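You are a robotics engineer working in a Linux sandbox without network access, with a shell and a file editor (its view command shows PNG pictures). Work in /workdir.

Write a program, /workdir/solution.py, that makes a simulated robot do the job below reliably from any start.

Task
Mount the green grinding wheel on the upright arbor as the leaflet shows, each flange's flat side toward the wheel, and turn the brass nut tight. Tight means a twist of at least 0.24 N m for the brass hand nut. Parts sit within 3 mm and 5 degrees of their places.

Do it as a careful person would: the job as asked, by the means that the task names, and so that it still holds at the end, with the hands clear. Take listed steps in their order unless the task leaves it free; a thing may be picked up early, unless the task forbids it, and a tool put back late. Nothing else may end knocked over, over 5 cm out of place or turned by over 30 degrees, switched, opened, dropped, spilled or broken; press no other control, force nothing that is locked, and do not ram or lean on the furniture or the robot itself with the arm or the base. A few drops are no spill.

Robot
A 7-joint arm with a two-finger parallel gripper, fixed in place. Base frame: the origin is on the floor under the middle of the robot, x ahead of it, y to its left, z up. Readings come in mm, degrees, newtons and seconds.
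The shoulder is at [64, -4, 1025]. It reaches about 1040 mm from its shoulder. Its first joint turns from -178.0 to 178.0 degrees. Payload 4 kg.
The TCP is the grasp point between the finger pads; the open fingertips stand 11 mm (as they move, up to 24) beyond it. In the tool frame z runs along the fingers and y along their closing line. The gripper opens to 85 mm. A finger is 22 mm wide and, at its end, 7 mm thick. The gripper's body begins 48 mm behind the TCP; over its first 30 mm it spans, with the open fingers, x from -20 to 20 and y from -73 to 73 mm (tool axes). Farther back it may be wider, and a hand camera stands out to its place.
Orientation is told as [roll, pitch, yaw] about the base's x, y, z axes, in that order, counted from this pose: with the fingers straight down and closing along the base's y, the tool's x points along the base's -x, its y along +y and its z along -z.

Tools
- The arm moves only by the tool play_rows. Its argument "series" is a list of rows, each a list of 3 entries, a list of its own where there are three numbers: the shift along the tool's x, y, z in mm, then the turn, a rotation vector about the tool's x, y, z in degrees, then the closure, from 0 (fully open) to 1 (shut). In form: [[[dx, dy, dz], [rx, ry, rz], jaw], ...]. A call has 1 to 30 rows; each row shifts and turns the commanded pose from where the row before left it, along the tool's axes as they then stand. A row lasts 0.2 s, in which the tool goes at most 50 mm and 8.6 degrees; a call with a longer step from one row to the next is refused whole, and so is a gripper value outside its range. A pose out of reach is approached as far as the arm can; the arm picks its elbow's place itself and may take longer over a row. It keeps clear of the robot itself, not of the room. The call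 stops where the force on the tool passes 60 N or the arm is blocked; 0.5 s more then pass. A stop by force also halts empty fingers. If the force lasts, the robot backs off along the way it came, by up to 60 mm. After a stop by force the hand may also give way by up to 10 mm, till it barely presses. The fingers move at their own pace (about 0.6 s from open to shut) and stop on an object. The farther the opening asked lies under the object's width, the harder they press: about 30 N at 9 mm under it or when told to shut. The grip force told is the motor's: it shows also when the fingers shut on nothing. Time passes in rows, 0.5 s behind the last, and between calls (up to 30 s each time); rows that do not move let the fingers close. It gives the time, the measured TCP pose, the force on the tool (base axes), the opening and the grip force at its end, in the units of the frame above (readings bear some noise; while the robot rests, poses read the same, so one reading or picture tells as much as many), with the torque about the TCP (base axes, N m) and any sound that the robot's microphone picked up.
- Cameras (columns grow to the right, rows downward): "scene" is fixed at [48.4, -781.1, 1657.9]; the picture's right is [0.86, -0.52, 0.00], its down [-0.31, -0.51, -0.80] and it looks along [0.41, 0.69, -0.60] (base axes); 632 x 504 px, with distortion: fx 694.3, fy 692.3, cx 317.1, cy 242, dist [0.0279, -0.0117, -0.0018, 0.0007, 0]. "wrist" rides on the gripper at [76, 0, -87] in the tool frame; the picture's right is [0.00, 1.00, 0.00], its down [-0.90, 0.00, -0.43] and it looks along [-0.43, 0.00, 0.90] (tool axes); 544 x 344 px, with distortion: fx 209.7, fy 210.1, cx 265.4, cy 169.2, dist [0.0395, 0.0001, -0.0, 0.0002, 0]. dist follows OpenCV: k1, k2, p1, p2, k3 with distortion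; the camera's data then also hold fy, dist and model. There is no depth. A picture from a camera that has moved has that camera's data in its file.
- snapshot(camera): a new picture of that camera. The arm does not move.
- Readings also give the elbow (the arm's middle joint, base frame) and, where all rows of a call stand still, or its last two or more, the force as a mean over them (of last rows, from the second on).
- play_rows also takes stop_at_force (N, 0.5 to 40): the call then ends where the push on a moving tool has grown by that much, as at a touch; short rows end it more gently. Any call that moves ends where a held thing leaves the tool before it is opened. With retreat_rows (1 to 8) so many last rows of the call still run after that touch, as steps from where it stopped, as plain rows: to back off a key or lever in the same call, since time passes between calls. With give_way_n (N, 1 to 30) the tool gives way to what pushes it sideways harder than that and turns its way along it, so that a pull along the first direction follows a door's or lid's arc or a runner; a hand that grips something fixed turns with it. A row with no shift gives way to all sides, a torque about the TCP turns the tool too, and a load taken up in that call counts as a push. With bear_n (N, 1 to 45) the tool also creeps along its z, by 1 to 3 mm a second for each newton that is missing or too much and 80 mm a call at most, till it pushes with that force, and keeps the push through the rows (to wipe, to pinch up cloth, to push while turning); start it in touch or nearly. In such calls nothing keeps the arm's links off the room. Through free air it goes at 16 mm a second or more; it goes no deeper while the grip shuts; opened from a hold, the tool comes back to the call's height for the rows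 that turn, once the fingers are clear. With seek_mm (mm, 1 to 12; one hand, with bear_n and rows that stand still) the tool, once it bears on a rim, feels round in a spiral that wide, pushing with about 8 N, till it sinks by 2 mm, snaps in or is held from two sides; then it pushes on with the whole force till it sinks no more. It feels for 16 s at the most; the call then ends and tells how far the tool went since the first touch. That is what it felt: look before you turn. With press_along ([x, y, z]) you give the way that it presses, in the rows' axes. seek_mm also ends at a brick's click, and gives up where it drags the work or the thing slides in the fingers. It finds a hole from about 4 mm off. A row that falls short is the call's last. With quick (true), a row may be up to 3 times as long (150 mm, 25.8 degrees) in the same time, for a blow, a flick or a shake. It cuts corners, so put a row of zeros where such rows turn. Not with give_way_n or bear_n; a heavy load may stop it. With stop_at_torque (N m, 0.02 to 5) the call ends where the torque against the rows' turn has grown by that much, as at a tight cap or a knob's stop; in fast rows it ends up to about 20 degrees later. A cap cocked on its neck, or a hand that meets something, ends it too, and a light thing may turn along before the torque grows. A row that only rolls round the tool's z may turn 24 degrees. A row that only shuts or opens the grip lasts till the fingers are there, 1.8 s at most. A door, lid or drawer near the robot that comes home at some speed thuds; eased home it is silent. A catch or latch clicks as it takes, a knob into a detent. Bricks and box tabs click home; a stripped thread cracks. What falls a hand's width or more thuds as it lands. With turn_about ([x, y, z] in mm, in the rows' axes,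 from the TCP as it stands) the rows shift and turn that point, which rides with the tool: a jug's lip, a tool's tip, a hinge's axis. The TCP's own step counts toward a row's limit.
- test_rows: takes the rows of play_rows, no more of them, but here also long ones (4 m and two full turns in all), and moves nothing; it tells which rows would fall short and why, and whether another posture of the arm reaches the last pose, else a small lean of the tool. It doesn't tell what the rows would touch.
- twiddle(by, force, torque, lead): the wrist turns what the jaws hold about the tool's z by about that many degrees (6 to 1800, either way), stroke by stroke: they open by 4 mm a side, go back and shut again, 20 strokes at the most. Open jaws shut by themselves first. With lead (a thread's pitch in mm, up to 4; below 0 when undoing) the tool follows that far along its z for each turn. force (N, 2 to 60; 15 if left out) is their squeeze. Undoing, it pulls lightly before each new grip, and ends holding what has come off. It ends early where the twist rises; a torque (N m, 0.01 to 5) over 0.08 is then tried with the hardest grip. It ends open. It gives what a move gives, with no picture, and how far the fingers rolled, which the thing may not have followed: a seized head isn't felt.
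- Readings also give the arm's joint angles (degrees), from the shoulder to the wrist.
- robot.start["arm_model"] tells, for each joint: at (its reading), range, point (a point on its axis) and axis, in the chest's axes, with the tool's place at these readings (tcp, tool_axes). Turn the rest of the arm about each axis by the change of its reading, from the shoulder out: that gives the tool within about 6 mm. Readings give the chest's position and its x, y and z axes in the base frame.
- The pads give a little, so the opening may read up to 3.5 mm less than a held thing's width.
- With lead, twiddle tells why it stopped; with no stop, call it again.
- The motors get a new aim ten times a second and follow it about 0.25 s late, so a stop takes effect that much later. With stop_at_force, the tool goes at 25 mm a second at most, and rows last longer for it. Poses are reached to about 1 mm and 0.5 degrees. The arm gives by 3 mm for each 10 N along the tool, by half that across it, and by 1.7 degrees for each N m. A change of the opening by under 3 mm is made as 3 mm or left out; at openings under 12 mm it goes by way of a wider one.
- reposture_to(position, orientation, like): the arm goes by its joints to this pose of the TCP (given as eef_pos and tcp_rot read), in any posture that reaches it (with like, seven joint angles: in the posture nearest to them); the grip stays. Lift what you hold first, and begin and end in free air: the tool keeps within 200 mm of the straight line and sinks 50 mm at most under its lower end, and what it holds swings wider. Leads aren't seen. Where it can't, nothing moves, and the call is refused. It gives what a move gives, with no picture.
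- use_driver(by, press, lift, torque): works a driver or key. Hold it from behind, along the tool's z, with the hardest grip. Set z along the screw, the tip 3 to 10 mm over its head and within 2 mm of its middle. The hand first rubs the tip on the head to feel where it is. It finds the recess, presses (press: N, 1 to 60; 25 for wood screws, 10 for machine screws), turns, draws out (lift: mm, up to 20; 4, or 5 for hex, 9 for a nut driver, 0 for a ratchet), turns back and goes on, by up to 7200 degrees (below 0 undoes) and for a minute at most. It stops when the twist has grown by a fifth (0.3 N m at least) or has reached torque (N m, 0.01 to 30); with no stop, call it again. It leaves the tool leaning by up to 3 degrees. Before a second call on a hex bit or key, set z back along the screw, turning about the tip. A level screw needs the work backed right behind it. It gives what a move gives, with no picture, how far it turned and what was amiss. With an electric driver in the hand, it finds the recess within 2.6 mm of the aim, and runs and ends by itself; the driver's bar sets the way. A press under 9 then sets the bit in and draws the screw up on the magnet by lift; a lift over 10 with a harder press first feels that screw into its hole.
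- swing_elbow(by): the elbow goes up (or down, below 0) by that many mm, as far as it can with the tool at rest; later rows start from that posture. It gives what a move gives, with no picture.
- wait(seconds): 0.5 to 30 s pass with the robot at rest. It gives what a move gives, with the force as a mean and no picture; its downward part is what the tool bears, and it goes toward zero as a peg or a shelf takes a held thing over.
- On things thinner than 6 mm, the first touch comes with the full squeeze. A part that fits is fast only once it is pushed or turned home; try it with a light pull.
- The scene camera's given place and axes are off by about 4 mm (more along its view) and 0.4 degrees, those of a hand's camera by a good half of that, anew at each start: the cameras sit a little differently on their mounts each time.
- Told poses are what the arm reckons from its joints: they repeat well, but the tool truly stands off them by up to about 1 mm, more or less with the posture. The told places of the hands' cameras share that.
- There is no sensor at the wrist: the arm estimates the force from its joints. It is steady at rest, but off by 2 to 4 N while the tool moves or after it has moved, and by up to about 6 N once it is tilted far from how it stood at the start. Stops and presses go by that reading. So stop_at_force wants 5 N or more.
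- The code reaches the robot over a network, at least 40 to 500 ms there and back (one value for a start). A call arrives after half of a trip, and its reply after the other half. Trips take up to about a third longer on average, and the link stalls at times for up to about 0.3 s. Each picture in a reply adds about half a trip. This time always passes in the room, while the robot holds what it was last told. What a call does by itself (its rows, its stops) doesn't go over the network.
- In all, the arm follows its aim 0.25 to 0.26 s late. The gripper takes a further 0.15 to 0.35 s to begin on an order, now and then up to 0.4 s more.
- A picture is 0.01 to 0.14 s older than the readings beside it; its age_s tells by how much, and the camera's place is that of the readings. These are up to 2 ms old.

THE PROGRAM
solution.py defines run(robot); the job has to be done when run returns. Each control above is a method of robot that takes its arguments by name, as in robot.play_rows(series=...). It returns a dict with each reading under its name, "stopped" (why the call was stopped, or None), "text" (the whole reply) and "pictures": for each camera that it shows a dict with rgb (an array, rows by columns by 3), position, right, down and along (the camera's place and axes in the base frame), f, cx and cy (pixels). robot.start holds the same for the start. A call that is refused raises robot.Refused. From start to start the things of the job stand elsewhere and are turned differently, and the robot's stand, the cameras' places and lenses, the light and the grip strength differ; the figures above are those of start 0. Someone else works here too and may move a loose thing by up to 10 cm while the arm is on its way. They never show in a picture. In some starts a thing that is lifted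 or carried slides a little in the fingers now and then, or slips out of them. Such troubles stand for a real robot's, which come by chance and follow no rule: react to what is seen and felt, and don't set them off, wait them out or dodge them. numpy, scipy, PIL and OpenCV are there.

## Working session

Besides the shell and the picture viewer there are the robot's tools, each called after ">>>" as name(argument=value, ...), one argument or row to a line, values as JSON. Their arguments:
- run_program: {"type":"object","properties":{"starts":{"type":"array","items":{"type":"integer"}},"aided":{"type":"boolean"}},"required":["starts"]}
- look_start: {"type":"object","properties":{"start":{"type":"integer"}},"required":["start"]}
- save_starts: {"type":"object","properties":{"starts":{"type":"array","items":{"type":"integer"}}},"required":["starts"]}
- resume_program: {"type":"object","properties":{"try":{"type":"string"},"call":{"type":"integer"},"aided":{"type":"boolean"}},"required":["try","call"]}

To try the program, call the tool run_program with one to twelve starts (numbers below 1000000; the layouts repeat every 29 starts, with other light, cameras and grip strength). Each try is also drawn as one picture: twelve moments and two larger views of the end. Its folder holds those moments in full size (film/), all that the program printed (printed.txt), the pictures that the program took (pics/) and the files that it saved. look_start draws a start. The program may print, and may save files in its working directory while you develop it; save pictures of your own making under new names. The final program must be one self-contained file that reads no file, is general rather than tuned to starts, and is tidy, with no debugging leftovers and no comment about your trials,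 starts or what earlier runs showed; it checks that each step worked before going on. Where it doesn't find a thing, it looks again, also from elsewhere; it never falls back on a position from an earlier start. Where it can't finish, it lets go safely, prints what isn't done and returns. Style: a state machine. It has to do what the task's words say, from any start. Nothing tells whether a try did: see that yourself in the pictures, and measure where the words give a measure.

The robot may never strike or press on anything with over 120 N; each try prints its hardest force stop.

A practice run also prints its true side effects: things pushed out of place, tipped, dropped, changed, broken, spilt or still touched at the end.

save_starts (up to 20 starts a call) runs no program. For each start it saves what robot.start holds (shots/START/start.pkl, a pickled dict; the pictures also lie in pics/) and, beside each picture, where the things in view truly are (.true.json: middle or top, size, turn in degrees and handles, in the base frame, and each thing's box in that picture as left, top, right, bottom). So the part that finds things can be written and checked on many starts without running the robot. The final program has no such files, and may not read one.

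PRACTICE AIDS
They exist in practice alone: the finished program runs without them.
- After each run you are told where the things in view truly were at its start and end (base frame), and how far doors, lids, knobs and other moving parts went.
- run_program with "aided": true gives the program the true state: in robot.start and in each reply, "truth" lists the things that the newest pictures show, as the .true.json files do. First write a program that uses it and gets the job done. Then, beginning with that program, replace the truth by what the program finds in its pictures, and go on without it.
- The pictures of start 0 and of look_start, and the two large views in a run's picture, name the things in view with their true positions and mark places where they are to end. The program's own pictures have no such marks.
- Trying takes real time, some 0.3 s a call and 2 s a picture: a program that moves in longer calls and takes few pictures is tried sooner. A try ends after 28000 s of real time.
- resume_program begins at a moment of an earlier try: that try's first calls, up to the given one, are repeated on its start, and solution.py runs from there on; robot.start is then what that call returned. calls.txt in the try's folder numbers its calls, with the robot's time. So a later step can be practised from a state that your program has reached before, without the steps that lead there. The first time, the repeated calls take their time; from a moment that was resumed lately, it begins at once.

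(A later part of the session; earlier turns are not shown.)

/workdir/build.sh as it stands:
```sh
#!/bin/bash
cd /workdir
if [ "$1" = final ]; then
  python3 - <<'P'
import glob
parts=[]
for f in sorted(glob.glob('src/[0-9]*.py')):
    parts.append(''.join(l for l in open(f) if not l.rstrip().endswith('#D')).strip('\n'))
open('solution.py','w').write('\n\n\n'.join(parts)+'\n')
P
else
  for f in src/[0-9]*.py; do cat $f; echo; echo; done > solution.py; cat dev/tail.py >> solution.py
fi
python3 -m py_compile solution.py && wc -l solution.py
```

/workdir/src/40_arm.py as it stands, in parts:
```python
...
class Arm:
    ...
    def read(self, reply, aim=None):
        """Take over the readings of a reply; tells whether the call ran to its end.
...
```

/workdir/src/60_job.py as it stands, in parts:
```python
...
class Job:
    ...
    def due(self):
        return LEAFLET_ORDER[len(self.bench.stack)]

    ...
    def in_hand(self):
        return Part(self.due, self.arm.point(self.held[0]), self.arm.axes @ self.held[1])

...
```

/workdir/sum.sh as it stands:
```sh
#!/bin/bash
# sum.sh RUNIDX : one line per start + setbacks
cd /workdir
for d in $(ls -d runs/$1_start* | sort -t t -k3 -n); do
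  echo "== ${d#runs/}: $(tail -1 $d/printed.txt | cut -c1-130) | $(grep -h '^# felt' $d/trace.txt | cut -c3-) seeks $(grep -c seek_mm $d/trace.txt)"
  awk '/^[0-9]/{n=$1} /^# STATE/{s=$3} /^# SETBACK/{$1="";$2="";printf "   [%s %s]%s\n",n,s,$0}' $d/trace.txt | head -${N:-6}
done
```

```bash
cd /workdir && cat src/60_job.py
```

```text
# ---------------------------------------------------------------- the job

BENCH_HEIGHT = 740.0       # first guess; the height is measured at the arbor
MOUNT_YAW = 90.0
FINGER_ENDS = {LOWER_FLANGE: 2.5, UPPER_FLANGE: 2.5, BLOTTER: -2.8, BUSH: 5.0, NUT: 4.5}  # over the underside
SETBACKS_A_STEP = 8


class Stuck(Exception):
    """The job cannot be finished."""


class Job:
    """The state machine: each state is a method that returns the next state."""

    def __init__(self, robot):
        self.robot = robot
        self.arm = Arm(robot)
        self.bench = None
        self.guess = None          # rough place of the arbor
        self.part = None           # the part that is being fetched
        self.held = None           # its foot and axis in the tool's axes while it is held
        self.axis_foot = None      # the arbor's foot as seen from the present posture
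        self.pinch = None          # headings and side for the wheel
        self.shunned = []          # turns of the hand that failed in this step
        self.setbacks = 0

    def run(self):
        state = self.find_arbor
        try:
            while state:
                note('STATE', state.__name__); _STATE['s'] = state.__name__  #D
                state = state()
        except (Stuck, self.robot.Refused) as reason:
            self.give_up(reason)

    def setback(self, reason, state):
        note('SETBACK', reason)  #D
        self.setbacks += 1
        if self.setbacks > SETBACKS_A_STEP:
            raise Stuck(reason)
        return state

    @property
    def due(self):
        return LEAFLET_ORDER[len(self.bench.stack)]

    # ------------------------------------------------------------ getting one's bearings

    def stand_up(self, heading, yaw):
        """Rise clear of everything and take the usual posture."""
        arm = self.arm
        height = BENCH_HEIGHT + 350
        arm.rise(height, 45)
        if not any(arm.reposture(at(SHOULDER_JOINT + out * level(heading), height), upright(yaw + heading))
                   for out in (440, 380, 500)):
            raise Stuck("the arm cannot take its working posture")

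    def overview(self, middle, height=300):
        views = []
        for offset, yaw in (((-90, 170), 270), ((-120, 30), 180), ((-90, -140), 90)):
            self.arm.glide(middle + at(offset, height), yaw)
            views.append(self.arm.look())
        return views

    def find_arbor(self):
        area = np.array([650, 100, BENCH_HEIGHT]), (320, 500)
        self.stand_up((10, 10, 35, -20)[self.setbacks % 4], 270)
        if self.setbacks == 0:
            view = View(self.robot.snapshot(camera="scene")["pictures"]["scene"])
        else:
            view = self.arm.look()
        self.guess = spot_arbor(view, *area)
        if self.guess is None:
            return self.setback("the arbor is not in sight", self.find_arbor)
        return self.measure_arbor

    def measure_arbor(self):
        arm = self.arm
        high = self.overview(self.guess)
        places = [place for view in high if (place := spot_arbor(view, self.guess, (110, 110))) is not None]
        if len(places) < 2 or apart(places[0], places[-1]) > 25:
            return self.setback("the arbor is not where it seemed", self.find_arbor)
        guess = (places[0] + places[-1]) / 2
        parallel, leaning = [], []
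        for offset in ((0, 0, 260), (-40, 45, 155), (30, -20, 155), (0, 0, 150)):
            arm.glide(guess + offset, MOUNT_YAW)
            parallel.append(arm.look())
        for lean in (20, -20):
            arm.glide(guess + UP * SHOULDER - upright(270, lean)[:, 2] * 120, 270, lean)
            leaning.append(arm.look())
        arm.glide(guess + UP * 170, 270)
        mount, arbor, heading, share = calibrate(high + parallel + leaning, parallel, guess)
        _STATE['cal'] = (mount.copy(), arbor.copy(), heading)  #D
        if share < 0.6:
            return self.setback("the arbor cannot be measured", self.find_arbor)
        arm.mount, self.setbacks = mount, 0
        grey = bench_grey(*high[1].plan(arbor - [60, 0, 0], (150, 300), 3.0)[1:])
        self.bench = Bench(arbor, heading, grey)
        self.bench.take_stock(high)
        return self.choose

    def survey(self):
        """Look over the whole bench again, each time from a little elsewhere."""
        arm, bench = self.arm, self.bench
        arm.rise(bench.cruise)
        arm.set_opening(85)
        self.bench.take_stock(self.overview(bench.arbor + 40 * level(137 * self.setbacks) * (self.setbacks > 1)))
        return self.choose

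    def choose(self):
        parts = [part for part in self.bench.loose if part.kind is self.due]
        if not parts:
            return self.setback(f"the {self.due.name} is not to be seen", self.survey)
        self.part = parts[0]
        return self.pinch_wheel if self.due is WHEEL else self.grasp

    # ------------------------------------------------------------ parts that are taken from above

    def find_again(self, views, rise=0.5):
        """Refine the place of the chosen part; tells whether it still lies there."""
        bench, part = self.bench, self.part
        seen = fit_part(views, part.kind, part.foot, bench.posts(part), rise)
        note('again', seen, seen.foot - part.foot)  #D
        if seen.quality < 0.42 or not shows_colour(views[-1], seen, bench.grey, bench.posts(part)):
            return False
        part.foot = seen.foot
        return True

    def grasp(self):
        arm, bench, part, kind = self.arm, self.bench, self.part, self.due
        opening = 2 * kind.radius + 12
        reach = FINGER_ENDS[kind] + tip_reach(2 * kind.radius)
        yaw = bench.best_yaw(part, part.foot + UP * reach, opening, self.shunned)
        arm.rise(bench.cruise)
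        arm.set_opening(opening)
        if not arm.glide(at(part.foot, bench.cruise), yaw):
            self.shunned.append(yaw)
            return self.setback(f"the {kind.name} is out of reach", self.survey)
        views = [arm.look()]
        if not (self.find_again(views) and bench.unchanged(views[0], part.foot)):
            return self.setback("things have been moved", self.survey)
        free = arm.follow([(part.foot + UP * (reach + kind.height + 12), upright(yaw))], stop_at_force=10)
        if free and not (self.find_again([arm.look()]) and self.find_again(views + [arm.look()])):
            return self.setback(f"the {kind.name} has been moved", self.survey)
        free = free and arm.follow([(part.foot + UP * height, upright(yaw))
                                    for height in (reach + kind.height + 6, reach)], stop_at_force=10)
        if not (free and self.close_on(kind)):
            self.shunned.append(yaw)
            arm.grip(opening)
            return self.setback(f"the {kind.name} could not be gripped", self.survey)
        _STATE.setdefault('picks', []).append((kind.name, part.foot, self.robot.n))  #D
        self.held = (part.foot - arm.place) @ arm.axes * [1, 0, 1], part.axis @ arm.axes
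        bench.loose.remove(part)
        return self.carry

    def close_on(self, kind):
        arm = self.arm
        if kind is not BLOTTER:
            arm.grip(2 * kind.radius - 10)
            return abs(arm.width - 2 * kind.radius + 1) < 3.5
        # Paper must not buckle, so the opening is narrowed by half millimetres until the pads
        # just bear; the fingers make such a small change only by way of a wider opening.
        for width in np.arange(2 * kind.radius - 0.7, 2 * kind.radius - 3.5, -0.5):
            arm.grip(width)
            if arm.reply["grip_force"] > 1.2:
                return True
            arm.grip(width + 4)
        return False

    def in_hand(self):
        return Part(self.due, self.arm.point(self.held[0]), self.arm.axes @ self.held[1])

    def see_held(self, view):
        """Measure where the part sits in the fingers; tells whether it is still there."""
        arm, bench = self.arm, self.bench
        if arm.width < {BLOTTER: 0, WHEEL: 15}.get(self.due, 2 * self.due.radius - 6):
            return False
        _STATE.setdefault('hovers', []).append((self.due.name, self.in_hand(), self.robot.n, arm.mount.copy()))  #D
        part = fit_held(view, self.in_hand(), arm.axes, bench.spindle()[1:2])
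        if part.quality > 0.4 and shows_colour(view, part, bench.grey):
            self.held = (part.foot - arm.place) @ arm.axes, part.axis @ arm.axes
            return True
        return self.due is not BLOTTER

    def carry(self):
        arm, bench = self.arm, self.bench
        if not (arm.rise(bench.cruise, 20) and arm.glide(at(bench.arbor, bench.cruise), MOUNT_YAW, step=30)):
            return self.setback(f"the {self.due.name} has slipped", self.after_slip)
        return self.align

    def after_slip(self):
        arm = self.arm
        if arm.reply["grip_force"] > 0.8 and self.see_held(arm.look()):
            return self.carry
        self.held = None
        return self.inspect

    def align(self):
        """Bring the part level over the arbor's tip, measuring both in one picture."""
        arm, bench = self.arm, self.bench
        axes = arm.aim
        for _ in range(3):
            hover = bench.arbor + UP * (ARBOR_TIP + 14) - axes @ self.held[0]
            arm.follow([(hover, axes)], 20, 4)
            view = arm.look()
            if not self.see_held(view):
                return self.setback(f"the {self.due.name} has slipped", self.after_slip)
            part = self.in_hand()
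            if part.tilt() < 3:
                break
            axes = turn(np.degrees(np.cross(part.axis, UP))) @ arm.axes
        posts = [thing.solid(2) for thing in bench.stack + [part]]
        self.axis_foot = fit_arbor([view], bench.arbor, bench.heading, posts, not bench.stack)
        if not arm.steer(self.held[0], at(self.axis_foot, bench.height + ARBOR_TIP + 2)):
            return self.setback(f"the {self.due.name} has slipped", self.after_slip)
        return self.insert

    def over_seat(self):
        """How far the held part is above the place where it should come to rest."""
        gap = self.in_hand().foot[2] - self.bench.seat() - (THREAD_TRAVEL if self.due is NUT else 0)
        note('gap', gap, self.in_hand().foot[:2] - self.axis_foot[:2])  #D
        return gap

    def insert(self):
        arm, kind = self.arm, self.due
        if kind is BLOTTER:
            ends = arm.place[2] - tip_reach(arm.width)
            arm.shift(-UP * (min(ends, self.in_hand().foot[2]) - self.bench.seat() - 0.5), 10, stop_at_force=8)
            return self.release
        arm.shift(-UP * (self.over_seat() + 4), 10, stop_at_force=6)
        if self.over_seat() > 2.5 and not self.see_held(arm.look()):
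            return self.setback(f"the {kind.name} has slipped", self.after_slip)
        if self.over_seat() > 2.5 and self.setbacks % 2:
            arm.seek(-UP)
        if self.over_seat() > 2.5:
            arm.shift(UP * (self.bench.height + ARBOR_TIP + 14 - self.in_hand().foot[2]), 10)
            return self.setback(f"the {kind.name} does not go on", self.align)
        return self.screw if kind is NUT else self.release

    def release(self):
        if not self.bench.stack:
            self.centre_camera()
        self.arm.grip(2 * self.due.radius + 12)
        self.held = None
        return self.inspect

    def centre_camera(self):
        """A held part lies midway between the pads, which shows the camera's sideways error."""
        self.arm.mount[0] -= self.held[0][1]
        self.bench.arbor -= self.held[0][1] * self.arm.axes[:, 1]

    def inspect(self):
        """See whether the part that is due sits on the arbor."""
        arm, bench, kind = self.arm, self.bench, self.due
        arm.rise(bench.cruise)
        arm.set_opening(85)
        for yaw in (MOUNT_YAW, MOUNT_YAW + 50):
            arm.glide(at(bench.arbor, bench.cruise), yaw)
            if bench.is_seated(arm.look(), kind):
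                bench.stack.append(Part(kind, at(bench.arbor, bench.seat()), UP))
                self.setbacks, self.shunned = 0, []
                return self.finish if kind is NUT else self.choose
        return self.setback(f"the {kind.name} is not on the arbor", self.survey)

    # ------------------------------------------------------------ the wheel, which is taken from the side

    def pinch_wheel(self):
        arm, bench, wheel = self.arm, self.bench, self.part
        arm.set_opening(WHEEL_OPENING)
        arm.rise(bench.height + 330, 45)
        for self.pinch in itertools.islice(plan_pinch(bench, wheel, self.shunned), 0, 60, 6):
            first, last, side = self.pinch
            poses = pinch_poses(wheel.foot, first, side)
            place, axes = poses[0]
            if arm.reposture(place + UP * 260, axes) and arm.reaches(
                    poses + carry_path(bench, wheel.foot, *self.pinch) + [seat_pose(bench, last, side)]):
                break
        else:
            raise Stuck("there is no room to take the wheel from the side")
        for height in (70, 0):
            place = pinch_poses(wheel.foot, first, side)[0][0]
            if not arm.follow([(place + UP * height, axes)], stop_at_force=10):
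                self.shunned.append(first)
                return self.setback("something is in the way beside the wheel", self.leave_wheel)
            if not self.find_again([arm.look()], 1.5):
                return self.setback("the wheel has been moved", self.leave_wheel)
        beside, round_rim, tipped = pinch_poses(wheel.foot, first, side)
        if arm.follow([beside, round_rim], 10, stop_at_force=10) and arm.follow([tipped], 3, 2):
            arm.grip(0)
        if abs(arm.width - WHEEL.height + 1) > 3.5:
            self.shunned.append(first)
            arm.grip(WHEEL_OPENING)
            arm.follow([round_rim, beside], 5, 2)
            return self.setback("the wheel could not be gripped", self.leave_wheel)
        place, axes = carry_pose(np.zeros(3), first, side)
        self.held = -place @ axes, UP @ axes
        bench.loose.remove(wheel)
        return self.carry_wheel

    def carry_wheel(self):
        """Carry the wheel over the arbor; pictures from two places give the arbor's distance."""
        arm, bench = self.arm, self.bench
        path = carry_path(bench, self.part.foot, *self.pinch)
        views = []
        for poses in ([(arm.place + UP * 50, arm.aim)] + path[:-1], path[-1:]):
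            if not arm.follow(poses, 15, 4):
                return self.setback("the wheel has slipped", self.leave_wheel)
            views.append(arm.look())
        self.see_held(views[-1])
        posts = [thing.solid(1) for thing in bench.stack]
        self.axis_foot = fit_arbor(views, bench.arbor, bench.heading, posts, False)
        return self.lower_wheel

    def lower_wheel(self):
        arm, bench = self.arm, self.bench
        bush_top = bench.seat() + BUSH.height
        arm.shift(at(self.axis_foot, self.in_hand().foot[2]) - self.in_hand().foot)
        arm.shift(UP * (bush_top + 12 - self.in_hand().foot[2]), stop_at_force=10)
        if not self.see_held(arm.look()):
            return self.setback("the wheel has slipped", self.leave_wheel)
        arm.steer(self.held[0], at(self.axis_foot, bush_top + 2))
        arm.shift(-UP * (self.over_seat() + 4), 5, stop_at_force=6)
        if self.over_seat() > 2.5:
            arm.seek(-UP)
        if self.over_seat() > 2.5:
            arm.shift(UP * (bush_top + 12 - self.in_hand().foot[2]), 5)
            return self.setback("the wheel does not go over the bush", self.lower_wheel)
        return self.leave_wheel

    def leave_wheel(self):
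        arm = self.arm
        arm.grip(WHEEL_OPENING - 4)
        self.held = None
        arm.shift(-28 * level(math.degrees(math.atan2(arm.axes[1, 2], arm.axes[0, 2]))), 10)
        self.stand_up(bearing(self.bench.arbor), MOUNT_YAW)
        return self.inspect

    # ------------------------------------------------------------ the nut

    def screw(self):
        arm = self.arm
        rolled, needed = 0.0, 360 * THREAD_TRAVEL / THREAD_PITCH
        self.held = None
        while rolled < needed + 300:
            by = float(np.clip(needed + 320 - rolled, 90, 720))
            if not arm.read(self.robot.twiddle(by=by, force=20, torque=0.3, lead=THREAD_PITCH)):
                break
            rolled += max(arm.reply["fingers rolled"], 90)
        return self.tighten

    def tighten(self):
        """Hard strokes until the nut has withstood well over the twist that is asked for."""
        arm = self.arm
        felt = 0
        for stroke in range(10):
            arm.grip(2 * NUT.radius + 12)
            arm.glide(arm.place, MOUNT_YAW + 70 + 10 * stroke)
            arm.grip(0)
            limit = 0.32 if stroke % 2 else 0.55
            felt += not arm.follow([(arm.place, arm.aim @ turn([0, 0, 48]))], swing=8, stop_at_torque=limit)
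            if felt >= 2 and stroke >= 4:
                break
        note('felt', felt, stroke)  #D
        if not felt:
            raise Stuck("the nut does not get tight")
        return self.release

    # ------------------------------------------------------------ the end

    def finish(self):
        self.arm.glide(self.bench.arbor + [-150, 0, 300], MOUNT_YAW)
        print("The wheel is mounted and the nut is tight.")

    def give_up(self, reason):
        mounted = len(self.bench.stack) if self.bench else 0
        print(f"Stopped: {reason}. Not mounted: {', '.join(kind.name for kind in LEAFLET_ORDER[mounted:])}.")


def run(robot):
    Job(robot).run()
```

```bash
cd /workdir && python3 - <<'P'
import re
s=open('src/60_job.py').read()
s=s.replace("append((self.due.name, self.in_hand(), self.robot.n, arm.mount.copy()))","append((self.due.name, self.in_hand().foot, self.in_hand().axis, self.robot.n, arm.mount.copy()))")
open('src/60_job.py','w').write(s)
P
./build.sh; ./sum.sh 015; grep -h '^# seated' runs/015_start*/trace.txt | cut -c1-120 | head -50
```

```text
1289 solution.py
== 015_start0: _pickle.PicklingError: Can't pickle <class '<run_path>.Part'>: import of module '<run_path>' failed | felt 3 4 seeks 1
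   [26 grasp]  the lower flange has been moved
   [95 insert]  the bush does not go on
   [184 carry]  the nut has slipped
   [189 inspect]  the nut is not on the arbor
== 015_start4: _pickle.PicklingError: Can't pickle <class '<run_path>.Part'>: import of module '<run_path>' failed | felt 5 4 seeks 1
== 015_start5: _pickle.PicklingError: Can't pickle <class '<run_path>.Part'>: import of module '<run_path>' failed | felt 4 4 seeks 1
   [26 grasp]  the lower flange has been moved
== 015_start6: _pickle.PicklingError: Can't pickle <class '<run_path>.Part'>: import of module '<run_path>' failed | felt 3 4 seeks 1
   [90 pinch_wheel]  the wheel has been moved
   [98 inspect]  the wheel is not on the arbor
== 015_start7: _pickle.PicklingError: Can't pickle <class '<run_path>.Part'>: import of module '<run_path>' failed | felt 5 4 seeks 0
   [83 choose]  the wheel is not to be seen
== 015_start8: _pickle.PicklingError: Can't pickle <class '<run_path>.Part'>: import of module '<run_path>' failed | felt 5 4 seeks 0
# seated <lower flange [735.14 27.59 790.96] q0.82> [0.13 -0.30 0.24]
# seated <blotter [735.18 27.48 804.48] q0.97> [0.17 -0.41 0.76]
# seated <bush [734.74 27.28 804.45] q0.72> [-0.27 -0.61 -0.07]
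# seated <wheel [733.99 27.90 802.82] q0.78> [-1.02 0.01 -1.70]
# seated <blotter [734.25 28.23 824.54] q0.96> [-0.76 0.34 0.02]
# seated <upper flange [734.98 27.42 825.54] q0.66> [-0.03 -0.47 0.22]
# seated <nut [735.33 28.00 838.63] q0.40> [0.32 0.11 0.31]
# seated <nut [734.82 28.82 836.67] q0.38> [-0.19 0.93 -1.65]
# seated <nut [734.87 27.59 838.36] q0.67> [-0.14 -0.30 0.04]
# seated <lower flange [685.38 179.60 790.16] q0.80> [0.15 -0.66 0.13]
# seated <blotter [684.75 179.48 803.78] q0.97> [-0.48 -0.78 0.76]
# seated <bush [686.03 179.82 803.81] q0.72> [0.80 -0.44 -0.02]
# seated <wheel [684.56 180.04 802.47] q0.79> [-0.67 -0.22 -1.36]
# seated <blotter [684.93 180.69 823.58] q0.96> [-0.30 0.44 -0.25]
# seated <upper flange [685.83 180.00 824.71] q0.63> [0.60 -0.26 0.08]
# seated <nut [684.89 180.19 837.06] q0.70> [-0.34 -0.07 -0.57]
# seated <lower flange [685.29 79.21 791.23] q0.77> [0.14 -0.97 0.76]
# seated <blotter [685.28 79.88 804.10] q0.97> [0.13 -0.30 0.63]
# seated <bush [685.14 79.90 803.71] q0.78> [-0.01 -0.28 -0.57]
# seated <wheel [685.33 80.23 802.85] q0.76> [0.18 0.04 -1.43]
# seated <blotter [685.38 80.79 824.04] q0.96> [0.24 0.61 -0.23]
# seated <upper flange [685.29 79.78 825.15] q0.66> [0.15 -0.40 0.07]
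# seated <nut [685.06 80.24 837.63] q0.69> [-0.08 0.06 -0.45]
# seated <lower flange [584.56 128.49 792.25] q0.76> [0.26 -0.34 1.01]
# seated <blotter [584.71 129.37 805.13] q0.94> [0.41 0.54 0.89]
# seated <bush [584.82 128.13 806.25] q0.63> [0.51 -0.70 1.21]
# seated <wheel [584.69 129.21 804.49] q0.21> [0.39 0.37 -0.55]
# seated <wheel [585.11 127.77 804.94] q0.22> [0.81 -1.07 -0.11]
# seated <wheel [584.89 129.46 802.72] q0.73> [0.59 0.62 -2.32]
# seated <blotter [584.02 129.53 824.72] q0.95> [-0.29 0.70 -0.32]
# seated <upper flange [585.06 128.51 826.27] q0.70> [0.75 -0.32 0.43]
# seated <nut [583.98 129.19 838.03] q0.73> [-0.32 0.36 -0.81]
# seated <lower flange [685.27 80.67 791.13] q0.76> [0.21 -0.84 1.20]
# seated <blotter [684.74 80.82 804.23] q0.96> [-0.32 -0.69 1.29]
# seated <bush [684.94 81.07 802.59] q0.71> [-0.12 -0.43 -1.15]
# seated <wheel [685.08 81.34 802.37] q0.77> [0.01 -0.17 -1.37]
# seated <blotter [685.42 81.43 824.44] q0.96> [0.36 -0.08 0.70]
# seated <upper flange [685.16 81.37 824.57] q0.67> [0.10 -0.14 0.04]
# seated <nut [685.22 81.31 836.72] q0.74> [0.16 -0.19 -0.81]
# seated <lower flange [686.00 77.99 790.68] q0.76> [0.51 -0.77 1.07]
# seated <blotter [685.32 79.02 802.96] q0.91> [-0.17 0.25 0.35]
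# seated <bush [685.43 78.64 803.77] q0.68> [-0.06 -0.12 0.37]
# seated <wheel [684.82 78.14 801.77] q0.76> [-0.67 -0.63 -1.63]
# seated <blotter [685.50 78.74 822.86] q0.95> [0.01 -0.03 -0.55]
# seated <upper flange [685.63 78.85 824.14] q0.67> [0.14 0.09 -0.07]
# seated <nut [685.18 79.63 834.82] q0.76> [-0.31 0.87 -2.39]
```

```bash
cd /workdir && grep -h '^# held' runs/015_start[04]/trace.txt | cut -c1-160; grep -h '^# gap' runs/015_start[04]/trace.txt | uniq | head -40; cat dev/lib.py
```

```text
# held lower flange ([0.45 0.89 -0.27 -0.03 0.01] 0.84) ([0.77 0.89 -0.67 0.06 -0.07] 0.86)
# held blotter ([-0.27 0.15 0.44 -0.53 -0.07] 0.90) ([-0.96 0.14 1.44 -1.09 0.07] 0.91)
# held bush ([0.76 -0.29 -0.00 -0.73 0.15] 0.41) ([3.24 -0.27 -0.22 -1.05 0.09] 0.81)
# held bush ([0.26 0.35 -0.15 -0.48 0.05] 0.69) ([-0.03 0.41 -0.20 5.93 0.06] 0.77)
# held bush ([-0.23 0.03 0.09 0.34 0.07] 0.78) ([-0.41 0.03 0.33 0.48 0.11] 0.78)
# held bush ([0.12 -0.19 -0.05 0.43 0.12] 0.68) ([0.21 -0.09 -0.63 5.99 0.05] 0.79)
# held wheel ([0.18 -0.64 -0.03 -0.26 -0.12] 0.77) ([1.25 -0.66 -1.03 -0.24 -0.41] 0.72)
# held wheel ([0.45 0.09 -0.36 -0.52 0.01] 0.73) ([-1.02 0.05 1.01 -0.53 0.13] 0.78)
# held blotter ([-0.54 -0.27 0.25 -0.79 0.10] 0.82) ([-1.22 -0.18 1.26 -1.46 0.18] 0.83)
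# held upper flange ([-0.52 0.16 0.03 0.46 0.04] 0.81) ([-0.59 0.16 0.10 0.55 0.08] 0.81)
# held nut ([0.28 -0.11 -0.22 0.64 -0.03] 0.66) ([1.01 -0.11 -1.13 0.94 -0.14] 0.67)
# held lower flange ([-1.03 -1.09 -0.47 0.35 0.02] 0.87) ([-0.66 -1.10 -0.95 0.54 -0.07] 0.87)
# held blotter ([-0.73 0.36 0.23 -0.85 -0.07] 0.87) ([-1.16 0.37 0.90 -1.33 -0.00] 0.88)
# held bush ([0.16 0.15 -0.03 -1.14 0.02] 0.80) ([0.27 0.14 -0.20 -1.59 -0.03] 0.82)
# held wheel ([0.80 0.05 -0.17 1.00 -0.31] 0.74) ([-3.21 0.97 3.75 0.40 0.03] 0.76)
# held wheel ([-0.26 0.16 0.73 0.34 -0.34] 0.74) ([-3.46 1.26 3.83 -0.93 -0.04] 0.79)
# held blotter ([0.26 -0.21 0.56 -0.67 0.03] 0.83) ([-0.57 -0.20 1.79 -1.28 0.21] 0.86)
# held upper flange ([-0.45 0.30 0.20 0.58 -0.01] 0.85) ([-0.58 0.29 0.37 0.68 0.05] 0.85)
# held nut ([0.62 0.12 -0.17 0.63 0.09] 0.74) ([1.03 0.12 -0.69 0.98 0.05] 0.76)
# gap 69.60 [0.22 -0.01]
# gap -0.50 [0.02 -0.01]
# gap 53.80 [0.20 -0.10]
# gap 7.40 [-0.01 0.40]
# gap 7.55 [-0.36 0.22]
# gap 54.05 [-0.09 -0.44]
# gap 28.55 [0.56 0.61]
# gap 29.22 [0.64 -0.58]
# gap -1.28 [0.07 -0.59]
# gap 20.63 [-0.34 -0.60]
# gap -1.27 [0.65 0.48]
# gap 33.88 [-0.30 0.04]
# gap -0.82 [-0.30 -0.12]
# gap 10.10 [0.42 -0.29]
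# gap -0.20 [0.02 -0.29]
# gap 68.21 [0.12 -0.08]
# gap -0.19 [0.41 -0.34]
# gap 54.82 [-0.24 -0.10]
# gap -1.28 [0.16 -0.40]
# gap 21.66 [0.38 -0.23]
# gap 18.67 [0.73 0.50]
# gap 0.07 [2.16 -1.04]
# gap 34.12 [-0.23 -0.05]
# gap -0.48 [-0.09 -0.15]
# gap 10.13 [0.20 -0.16]
# gap -0.97 [0.00 0.04]
from tools import load, tile, glob, pickle, json, os, sys
import time
def note(*a): pass
for _f in sorted(glob.glob('/workdir/src/[0-9]*.py')): exec(compile(open(_f).read(),_f,'exec'))
np.set_printoptions(precision=2,suppress=True,linewidth=220)
def shots(run):
    L=pickle.load(open(f'/workdir/runs/{run}/log.pkl','rb'))
    return [l for l in L if 'tag' in l]
def mkview(l,mount=None):
    r=l['pose']; return View(l['pictures']['wrist'],mount,(np.array(r['eef_pos']),axes_of(r['tcp_rot']),r['grip_width']))
def overlay(view,curves,k=4,half=75,reach=1.5,centre=None,posts=()):
    P,T=(np.vstack([c[i] for c in curves]) for i in (0,1)); ok=np.concatenate([c[2] for c in curves])&~hidden(view.place,P,posts)
    uv=view.pixels(P); c=np.median(uv,0) if centre is None else centre; o=np.round(c-half).astype(int)
    im=cv2.warpAffine(np.clip(view.rgb[...,::-1],0,255)**.7*5.4,np.array([[k,0,-o[0]*k],[0,k,-o[1]*k]],float),(2*half*k,2*half*k),flags=cv2.INTER_CUBIC).clip(0,255).astype(np.uint8)
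    f,n,s=view.edges(P,T,reach); ok=ok&view.shows(uv)
    for q,ff,ss in zip(uv[ok],f[ok],s[ok]):
        good=ss>.035 and np.linalg.norm(ff-q)<.7
        cv2.circle(im,tuple(np.round((q-o)*k).astype(int).tolist()),1,(0,255,0) if good else (0,0,255),-1)
    return im
def dump(run):
    d=pickle.load(open(f'/workdir/runs/{run}/log.pkl','rb')); return {l['tag']:l for l in d['log']},d['keep']
def zoom(view,centre,half=60,k=5,gamma=.7):
    o=np.round(view.pixels(np.asarray(centre,float))-half).astype(int)
    return cv2.warpAffine((np.clip(view.rgb[...,::-1],0,255)/255)**gamma*255,np.array([[k,0,-o[0]*k],[0,k,-o[1]*k]],float),(2*half*k,2*half*k),flags=cv2.INTER_CUBIC).clip(0,255).astype(np.uint8)
```

>>> run_program(
  starts=[9,10,11,12,13,14,15,16,17,18,19,20],
  aided=true,
)

```text
start 9: the program ran to its end; ended at 293 s after 80 calls; force stops 0; side effects: none; picture: runs/016_start9/film.png
truly, at the start (base frame, mm): wheel flange middle [635.0, 428.0, 746.0], turned -107.0 degrees; paper blotter middle [457.0, 331.0, 758.0], turned -82.0 degrees; reducing bush middle [668.0, 10.0, 749.0], turned 137.0 degrees; green grinding wheel middle [613.0, 110.0, 780.0], turned -103.0 degrees; paper blotter middle [469.0, 242.0, 758.0], turned -82.0 degrees; wheel flange middle [462.0, 478.0, 747.0], turned 102.0 degrees; brass hand nut middle [492.0, 119.0, 748.0], turned -40.0 degrees; orange scrap tray middle [570.0, -125.0, 755.0], turned 0.0 degrees; clamp plate middle [475.0, -275.0, 744.0], turned -90.0 degrees; round wooden prop middle [613.0, 110.0, 755.0], turned -103.0 degrees
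truly, at the end (base frame, mm): wheel flange middle [635.0, 428.0, 746.0], turned -107.0 degrees; paper blotter middle [457.0, 331.0, 758.0], turned -82.0 degrees; reducing bush middle [668.0, 10.0, 749.0], turned 137.0 degrees; green grinding wheel middle [613.0, 110.0, 780.0], turned -103.0 degrees; paper blotter middle [469.0, 242.0, 758.0], turned -82.0 degrees; wheel flange middle [462.0, 478.0, 747.0], turned 102.0 degrees; brass hand nut middle [492.0, 119.0, 748.0], turned -40.0 degrees; blotter rest middle [463.0, 286.0, 751.0], turned -82.0 degrees; arbor leaflet middle [885.0, 312.0, 873.0], turned -83.0 degrees; round wooden prop middle [613.0, 110.0, 755.0], turned -103.0 degrees
Stopped: the lower flange is out of reach. Not mounted: lower flange, blotter, bush, wheel, blotter, upper flange, nut.

start 10: the program ran to its end; ended at 591 s after 223 calls; force stops 0; side effects: none; picture: runs/016_start10/film.png
truly, at the start (base frame, mm): wheel flange middle [484.0, 186.0, 746.0], turned -85.0 degrees; paper blotter middle [468.0, 63.0, 758.0], turned -75.0 degrees; reducing bush middle [586.0, -187.0, 749.0], turned 15.0 degrees; green grinding wheel middle [452.0, -148.0, 780.0], turned -119.0 degrees; paper blotter middle [492.0, -24.0, 758.0], turned -75.0 degrees; wheel flange middle [597.0, 165.0, 747.0], turned -145.0 degrees; brass hand nut middle [574.0, -70.0, 748.0], turned -98.0 degrees; round wooden prop middle [452.0, -148.0, 755.0], turned -119.0 degrees; blotter rest middle [480.0, 19.0, 751.0], turned -75.0 degrees; orange scrap tray middle [520.0, -325.0, 755.0], turned 0.0 degrees
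truly, at the end (base frame, mm): green grinding wheel middle [585.0, 31.0, 814.0], turned -104.0 degrees; paper blotter middle [584.0, 30.0, 824.0], turned -30.0 degrees; wheel flange middle [585.0, 30.0, 831.0], turned -158.0 degrees; brass hand nut middle [585.0, 30.0, 846.0], turned -90.0 degrees; blotter rest middle [480.0, 19.0, 751.0], turned -75.0 degrees; round wooden prop middle [452.0, -149.0, 755.0], turned -119.0 degrees
The wheel is mounted and the nut is tight.

start 11: the program ran to its end; ended at 484 s after 209 calls; force stops 0; side effects: none; picture: runs/016_start11/film.png
truly, at the start (base frame, mm): wheel flange middle [684.0, 332.0, 746.0], turned -61.0 degrees; paper blotter middle [562.0, 222.0, 758.0], turned -87.0 degrees; reducing bush middle [752.0, -49.0, 749.0], turned 172.0 degrees; green grinding wheel middle [641.0, 1.0, 780.0], turned -87.0 degrees; paper blotter middle [568.0, 132.0, 758.0], turned -87.0 degrees; wheel flange middle [643.0, 424.0, 747.0], turned 146.0 degrees; brass hand nut middle [657.0, 131.0, 748.0], turned 124.0 degrees; blotter rest middle [565.0, 177.0, 751.0], turned -87.0 degrees
truly, at the end (base frame, mm): green grinding wheel middle [735.0, 130.0, 814.0], turned -93.0 degrees; paper blotter middle [734.0, 130.0, 824.0], turned -93.0 degrees; wheel flange middle [643.0, 424.0, 747.0], turned 146.0 degrees; brass hand nut middle [657.0, 131.0, 748.0], turned 124.0 degrees; blotter rest middle [565.0, 177.0, 751.0], turned -87.0 degrees; round wooden prop middle [641.0, 0.0, 755.0], turned -86.0 degrees
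Stopped: the upper flange is out of reach. Not mounted: upper flange, nut.

start 12: the program ran to its end; ended at 482 s after 215 calls; force stops 0; side effects: none; picture: runs/016_start12/film.png
truly, at the start (base frame, mm): wheel flange middle [618.0, 363.0, 746.0], turned -103.0 degrees; paper blotter middle [575.0, 198.0, 758.0], turned -105.0 degrees; reducing bush middle [687.0, -33.0, 749.0], turned 60.0 degrees; green grinding wheel middle [577.0, -20.0, 780.0], turned -78.0 degrees; paper blotter middle [552.0, 111.0, 758.0], turned -105.0 degrees; wheel flange middle [661.0, 282.0, 747.0], turned -108.0 degrees; brass hand nut middle [780.0, 24.0, 748.0], turned -66.0 degrees; blotter rest middle [563.0, 154.0, 751.0], turned -105.0 degrees
truly, at the end (base frame, mm): paper blotter middle [735.0, 130.0, 824.0], turned -101.0 degrees; green grinding wheel middle [735.0, 130.0, 814.0], turned -83.0 degrees; wheel flange middle [735.0, 130.0, 831.0], turned -122.0 degrees; brass hand nut middle [780.0, 24.0, 748.0], turned -66.0 degrees; arbor leaflet middle [1003.0, 85.0, 873.0], turned -77.0 degrees; round wooden prop middle [577.0, -20.0, 755.0], turned -78.0 degrees; blotter rest middle [563.0, 154.0, 751.0], turned -105.0 degrees; orange scrap tray middle [670.0, -225.0, 755.0], turned 0.0 degrees
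Stopped: the nut is out of reach. Not mounted: nut.

start 13: the program ran to its end; ended at 544 s after 211 calls; force stops 0; side effects: none; picture: runs/016_start13/film.png
truly, at the start (base frame, mm): wheel flange middle [475.0, 318.0, 746.0], turned -80.0 degrees; paper blotter middle [503.0, 203.0, 758.0], turned -100.0 degrees; reducing bush middle [646.0, 26.0, 749.0], turned -151.0 degrees; green grinding wheel middle [527.0, -20.0, 780.0], turned -91.0 degrees; paper blotter middle [488.0, 115.0, 758.0], turned -100.0 degrees; wheel flange middle [616.0, 287.0, 747.0], turned -152.0 degrees; brass hand nut middle [436.0, -8.0, 748.0], turned 159.0 degrees; blotter rest middle [495.0, 159.0, 751.0], turned -100.0 degrees
truly, at the end (base frame, mm): paper blotter middle [635.0, 130.0, 824.0], turned -106.0 degrees; green grinding wheel middle [635.0, 130.0, 814.0], turned -91.0 degrees; wheel flange middle [635.0, 130.0, 831.0], turned -170.0 degrees; brass hand nut middle [635.0, 130.0, 846.0], turned 146.0 degrees; blotter rest middle [495.0, 159.0, 751.0], turned -100.0 degrees; round wooden prop middle [528.0, -20.0, 755.0], turned -91.0 degrees; arbor leaflet middle [858.0, 76.0, 873.0], turned -89.0 degrees
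The wheel is mounted and the nut is tight.

start 14: the program ran to its end; ended at 639 s after 248 calls; force stops 0; side effects: none; picture: runs/016_start14/film.png
truly, at the start (base frame, mm): wheel flange middle [599.0, 314.0, 746.0], turned -74.0 degrees; paper blotter middle [542.0, 71.0, 758.0], turned -114.0 degrees; reducing bush middle [621.0, -35.0, 749.0], turned -98.0 degrees; green grinding wheel middle [681.0, -122.0, 780.0], turned -98.0 degrees; paper blotter middle [506.0, -11.0, 758.0], turned -114.0 degrees; wheel flange middle [628.0, 198.0, 747.0], turned 88.0 degrees; brass hand nut middle [499.0, 275.0, 748.0], turned -67.0 degrees; blotter rest middle [524.0, 30.0, 751.0], turned -114.0 degrees
truly, at the end (base frame, mm): green grinding wheel middle [685.0, 79.0, 814.0], turned -105.0 degrees; paper blotter middle [685.0, 80.0, 824.0], turned -104.0 degrees; wheel flange middle [685.0, 79.0, 831.0], turned 79.0 degrees; brass hand nut middle [685.0, 80.0, 846.0], turned -114.0 degrees; blotter rest middle [524.0, 30.0, 751.0], turned -114.0 degrees; round wooden prop middle [681.0, -122.0, 755.0], turned -98.0 degrees; arbor leaflet middle [903.0, 155.0, 873.0], turned -79.0 degrees
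The wheel is mounted and the nut is tight.

start 15: the program ran to its end; ended at 641 s after 219 calls; force stops 0; side effects: none; picture: runs/016_start15/film.png
truly, at the start (base frame, mm): wheel flange middle [525.0, 327.0, 746.0], turned -113.0 degrees; paper blotter middle [443.0, 95.0, 758.0], turned -86.0 degrees; reducing bush middle [432.0, -75.0, 749.0], turned -22.0 degrees; green grinding wheel middle [558.0, -137.0, 780.0], turned -116.0 degrees; paper blotter middle [449.0, 5.0, 758.0], turned -86.0 degrees; wheel flange middle [508.0, 197.0, 747.0], turned -124.0 degrees; brass hand nut middle [677.0, 75.0, 748.0], turned 5.0 degrees
truly, at the end (base frame, mm): paper blotter middle [584.0, 30.0, 824.0], turned -91.0 degrees; green grinding wheel middle [585.0, 30.0, 814.0], turned -97.0 degrees; wheel flange middle [585.0, 30.0, 831.0], turned -138.0 degrees; brass hand nut middle [585.0, 30.0, 846.0], turned -149.0 degrees; blotter rest middle [446.0, 50.0, 751.0], turned -86.0 degrees; round wooden prop middle [558.0, -137.0, 755.0], turned -116.0 degrees
The wheel is mounted and the nut is tight.

start 16: the program ran to its end; ended at 523 s after 196 calls; force stops 0; side effects: none; picture: runs/016_start16/film.png
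truly, at the start (base frame, mm): wheel flange middle [594.0, 448.0, 746.0], turned -77.0 degrees; paper blotter middle [524.0, 325.0, 758.0], turned -84.0 degrees; reducing bush middle [546.0, -68.0, 749.0], turned 126.0 degrees; green grinding wheel middle [567.0, 29.0, 780.0], turned -88.0 degrees; paper blotter middle [533.0, 235.0, 758.0], turned -84.0 degrees; wheel flange middle [680.0, 318.0, 747.0], turned -130.0 degrees; brass hand nut middle [470.0, 113.0, 748.0], turned -3.0 degrees; clamp plate middle [525.0, -325.0, 744.0], turned -90.0 degrees; orange scrap tray middle [620.0, -175.0, 755.0], turned 0.0 degrees; round wooden prop middle [567.0, 29.0, 755.0], turned -88.0 degrees
truly, at the end (base frame, mm): paper blotter middle [685.0, 180.0, 824.0], turned -107.0 degrees; green grinding wheel middle [686.0, 180.0, 814.0], turned -72.0 degrees; wheel flange middle [723.0, 370.0, 747.0], turned -130.0 degrees; brass hand nut middle [470.0, 113.0, 748.0], turned -3.0 degrees; round wooden prop middle [567.0, 29.0, 755.0], turned -88.0 degrees; arbor leaflet middle [857.0, 200.0, 873.0], turned -96.0 degrees; orange scrap tray middle [620.0, -175.0, 755.0], turned 0.0 degrees; blotter rest middle [528.0, 280.0, 751.0], turned -84.0 degrees
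Stopped: the upper flange is not to be seen. Not mounted: upper flange, nut.

start 17: the program ran to its end; ended at 537 s after 199 calls; force stops 0; side effects: none; picture: runs/016_start17/film.png
truly, at the start (base frame, mm): wheel flange middle [684.0, 270.0, 746.0], turned -107.0 degrees; paper blotter middle [550.0, 76.0, 758.0], turned -85.0 degrees; reducing bush middle [488.0, -166.0, 749.0], turned 108.0 degrees; green grinding wheel middle [598.0, -122.0, 780.0], turned -90.0 degrees; paper blotter middle [557.0, -13.0, 758.0], turned -85.0 degrees; wheel flange middle [550.0, 242.0, 747.0], turned 4.0 degrees; brass hand nut middle [670.0, -29.0, 748.0], turned 25.0 degrees
truly, at the end (base frame, mm): paper blotter middle [685.0, 80.0, 824.0], turned -85.0 degrees; green grinding wheel middle [685.0, 79.0, 814.0], turned -91.0 degrees; wheel flange middle [685.0, 80.0, 831.0], turned -13.0 degrees; brass hand nut middle [685.0, 80.0, 846.0], turned 13.0 degrees; blotter rest middle [554.0, 32.0, 751.0], turned -85.0 degrees; round wooden prop middle [598.0, -122.0, 755.0], turned -90.0 degrees; arbor leaflet middle [884.0, -18.0, 873.0], turned -83.0 degrees
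The wheel is mounted and the nut is tight.

start 18: the program ran to its end; ended at 570 s after 237 calls; force stops 0; side effects: none; picture: runs/016_start18/film.png
truly, at the start (base frame, mm): wheel flange middle [520.0, 454.0, 746.0], turned -77.0 degrees; paper blotter middle [607.0, 324.0, 758.0], turned -103.0 degrees; reducing bush middle [610.0, 146.0, 749.0], turned 159.0 degrees; green grinding wheel middle [596.0, 2.0, 780.0], turned -95.0 degrees; paper blotter middle [586.0, 236.0, 758.0], turned -103.0 degrees; wheel flange middle [676.0, 435.0, 747.0], turned -130.0 degrees; brass hand nut middle [694.0, 74.0, 748.0], turned 169.0 degrees; blotter rest middle [596.0, 280.0, 751.0], turned -103.0 degrees
truly, at the end (base frame, mm): reducing bush middle [685.0, 230.0, 813.0], turned 150.0 degrees; green grinding wheel middle [685.0, 231.0, 814.0], turned -8.0 degrees; paper blotter middle [685.0, 230.0, 824.0], turned 15.0 degrees; wheel flange middle [676.0, 435.0, 747.0], turned -130.0 degrees; brass hand nut middle [694.0, 74.0, 748.0], turned 169.0 degrees; blotter rest middle [596.0, 280.0, 751.0], turned -103.0 degrees; arbor leaflet middle [912.0, 220.0, 873.0], turned -89.0 degrees; round wooden prop middle [596.0, 2.0, 755.0], turned -95.0 degrees
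Stopped: the upper flange is out of reach. Not mounted: upper flange, nut.

start 19: the program ran to its end; ended at 665 s after 255 calls; force stops 0; side effects: none; picture: runs/016_start19/film.png
truly, at the start (base frame, mm): wheel flange middle [610.0, 353.0, 746.0], turned -108.0 degrees; paper blotter middle [624.0, 210.0, 758.0], turned -88.0 degrees; reducing bush middle [618.0, -113.0, 749.0], turned -78.0 degrees; green grinding wheel middle [655.0, -20.0, 780.0], turned -97.0 degrees; paper blotter middle [627.0, 120.0, 758.0], turned -88.0 degrees; wheel flange middle [712.0, 260.0, 747.0], turned 153.0 degrees; brass hand nut middle [507.0, 130.0, 748.0], turned -19.0 degrees; clamp plate middle [575.0, -375.0, 744.0], turned -90.0 degrees; orange scrap tray middle [670.0, -225.0, 755.0], turned 0.0 degrees; round wooden prop middle [655.0, -20.0, 755.0], turned -97.0 degrees
truly, at the end (base frame, mm): green grinding wheel middle [734.0, 130.0, 814.0], turned -93.0 degrees; paper blotter middle [735.0, 129.0, 824.0], turned 38.0 degrees; wheel flange middle [735.0, 130.0, 831.0], turned 140.0 degrees; brass hand nut middle [735.0, 130.0, 846.0], turned -43.0 degrees; blotter rest middle [626.0, 165.0, 751.0], turned -88.0 degrees; round wooden prop middle [655.0, -19.0, 755.0], turned -97.0 degrees; arbor leaflet middle [974.0, 89.0, 873.0], turned -82.0 degrees
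The wheel is mounted and the nut is tight.

start 20: the program ran to its end; ended at 303 s after 80 calls; force stops 0; side effects: none; picture: runs/016_start20/film.png
truly, at the start (base frame, mm): wheel flange middle [694.0, 349.0, 746.0], turned -77.0 degrees; paper blotter middle [577.0, 300.0, 758.0], turned -106.0 degrees; reducing bush middle [567.0, -25.0, 749.0], turned -116.0 degrees; green grinding wheel middle [688.0, -61.0, 780.0], turned -115.0 degrees; paper blotter middle [551.0, 214.0, 758.0], turned -106.0 degrees; wheel flange middle [745.0, 271.0, 747.0], turned 74.0 degrees; brass hand nut middle [508.0, -132.0, 748.0], turned 96.0 degrees; blotter rest middle [564.0, 257.0, 751.0], turned -106.0 degrees
truly, at the end (base frame, mm): wheel flange middle [694.0, 349.0, 746.0], turned -77.0 degrees; paper blotter middle [577.0, 300.0, 758.0], turned -106.0 degrees; reducing bush middle [567.0, -25.0, 749.0], turned -116.0 degrees; green grinding wheel middle [688.0, -61.0, 780.0], turned -115.0 degrees; paper blotter middle [551.0, 214.0, 758.0], turned -106.0 degrees; wheel flange middle [745.0, 271.0, 747.0], turned 74.0 degrees; brass hand nut middle [508.0, -132.0, 748.0], turned 96.0 degrees; blotter rest middle [564.0, 257.0, 751.0], turned -106.0 degrees; arbor leaflet middle [950.0, 83.0, 873.0], turned -101.0 degrees; round wooden prop middle [688.0, -61.0, 755.0], turned -115.0 degrees
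Stopped: the lower flange is out of reach. Not mounted: lower flange, blotter, bush, wheel, blotter, upper flange, nut.
```

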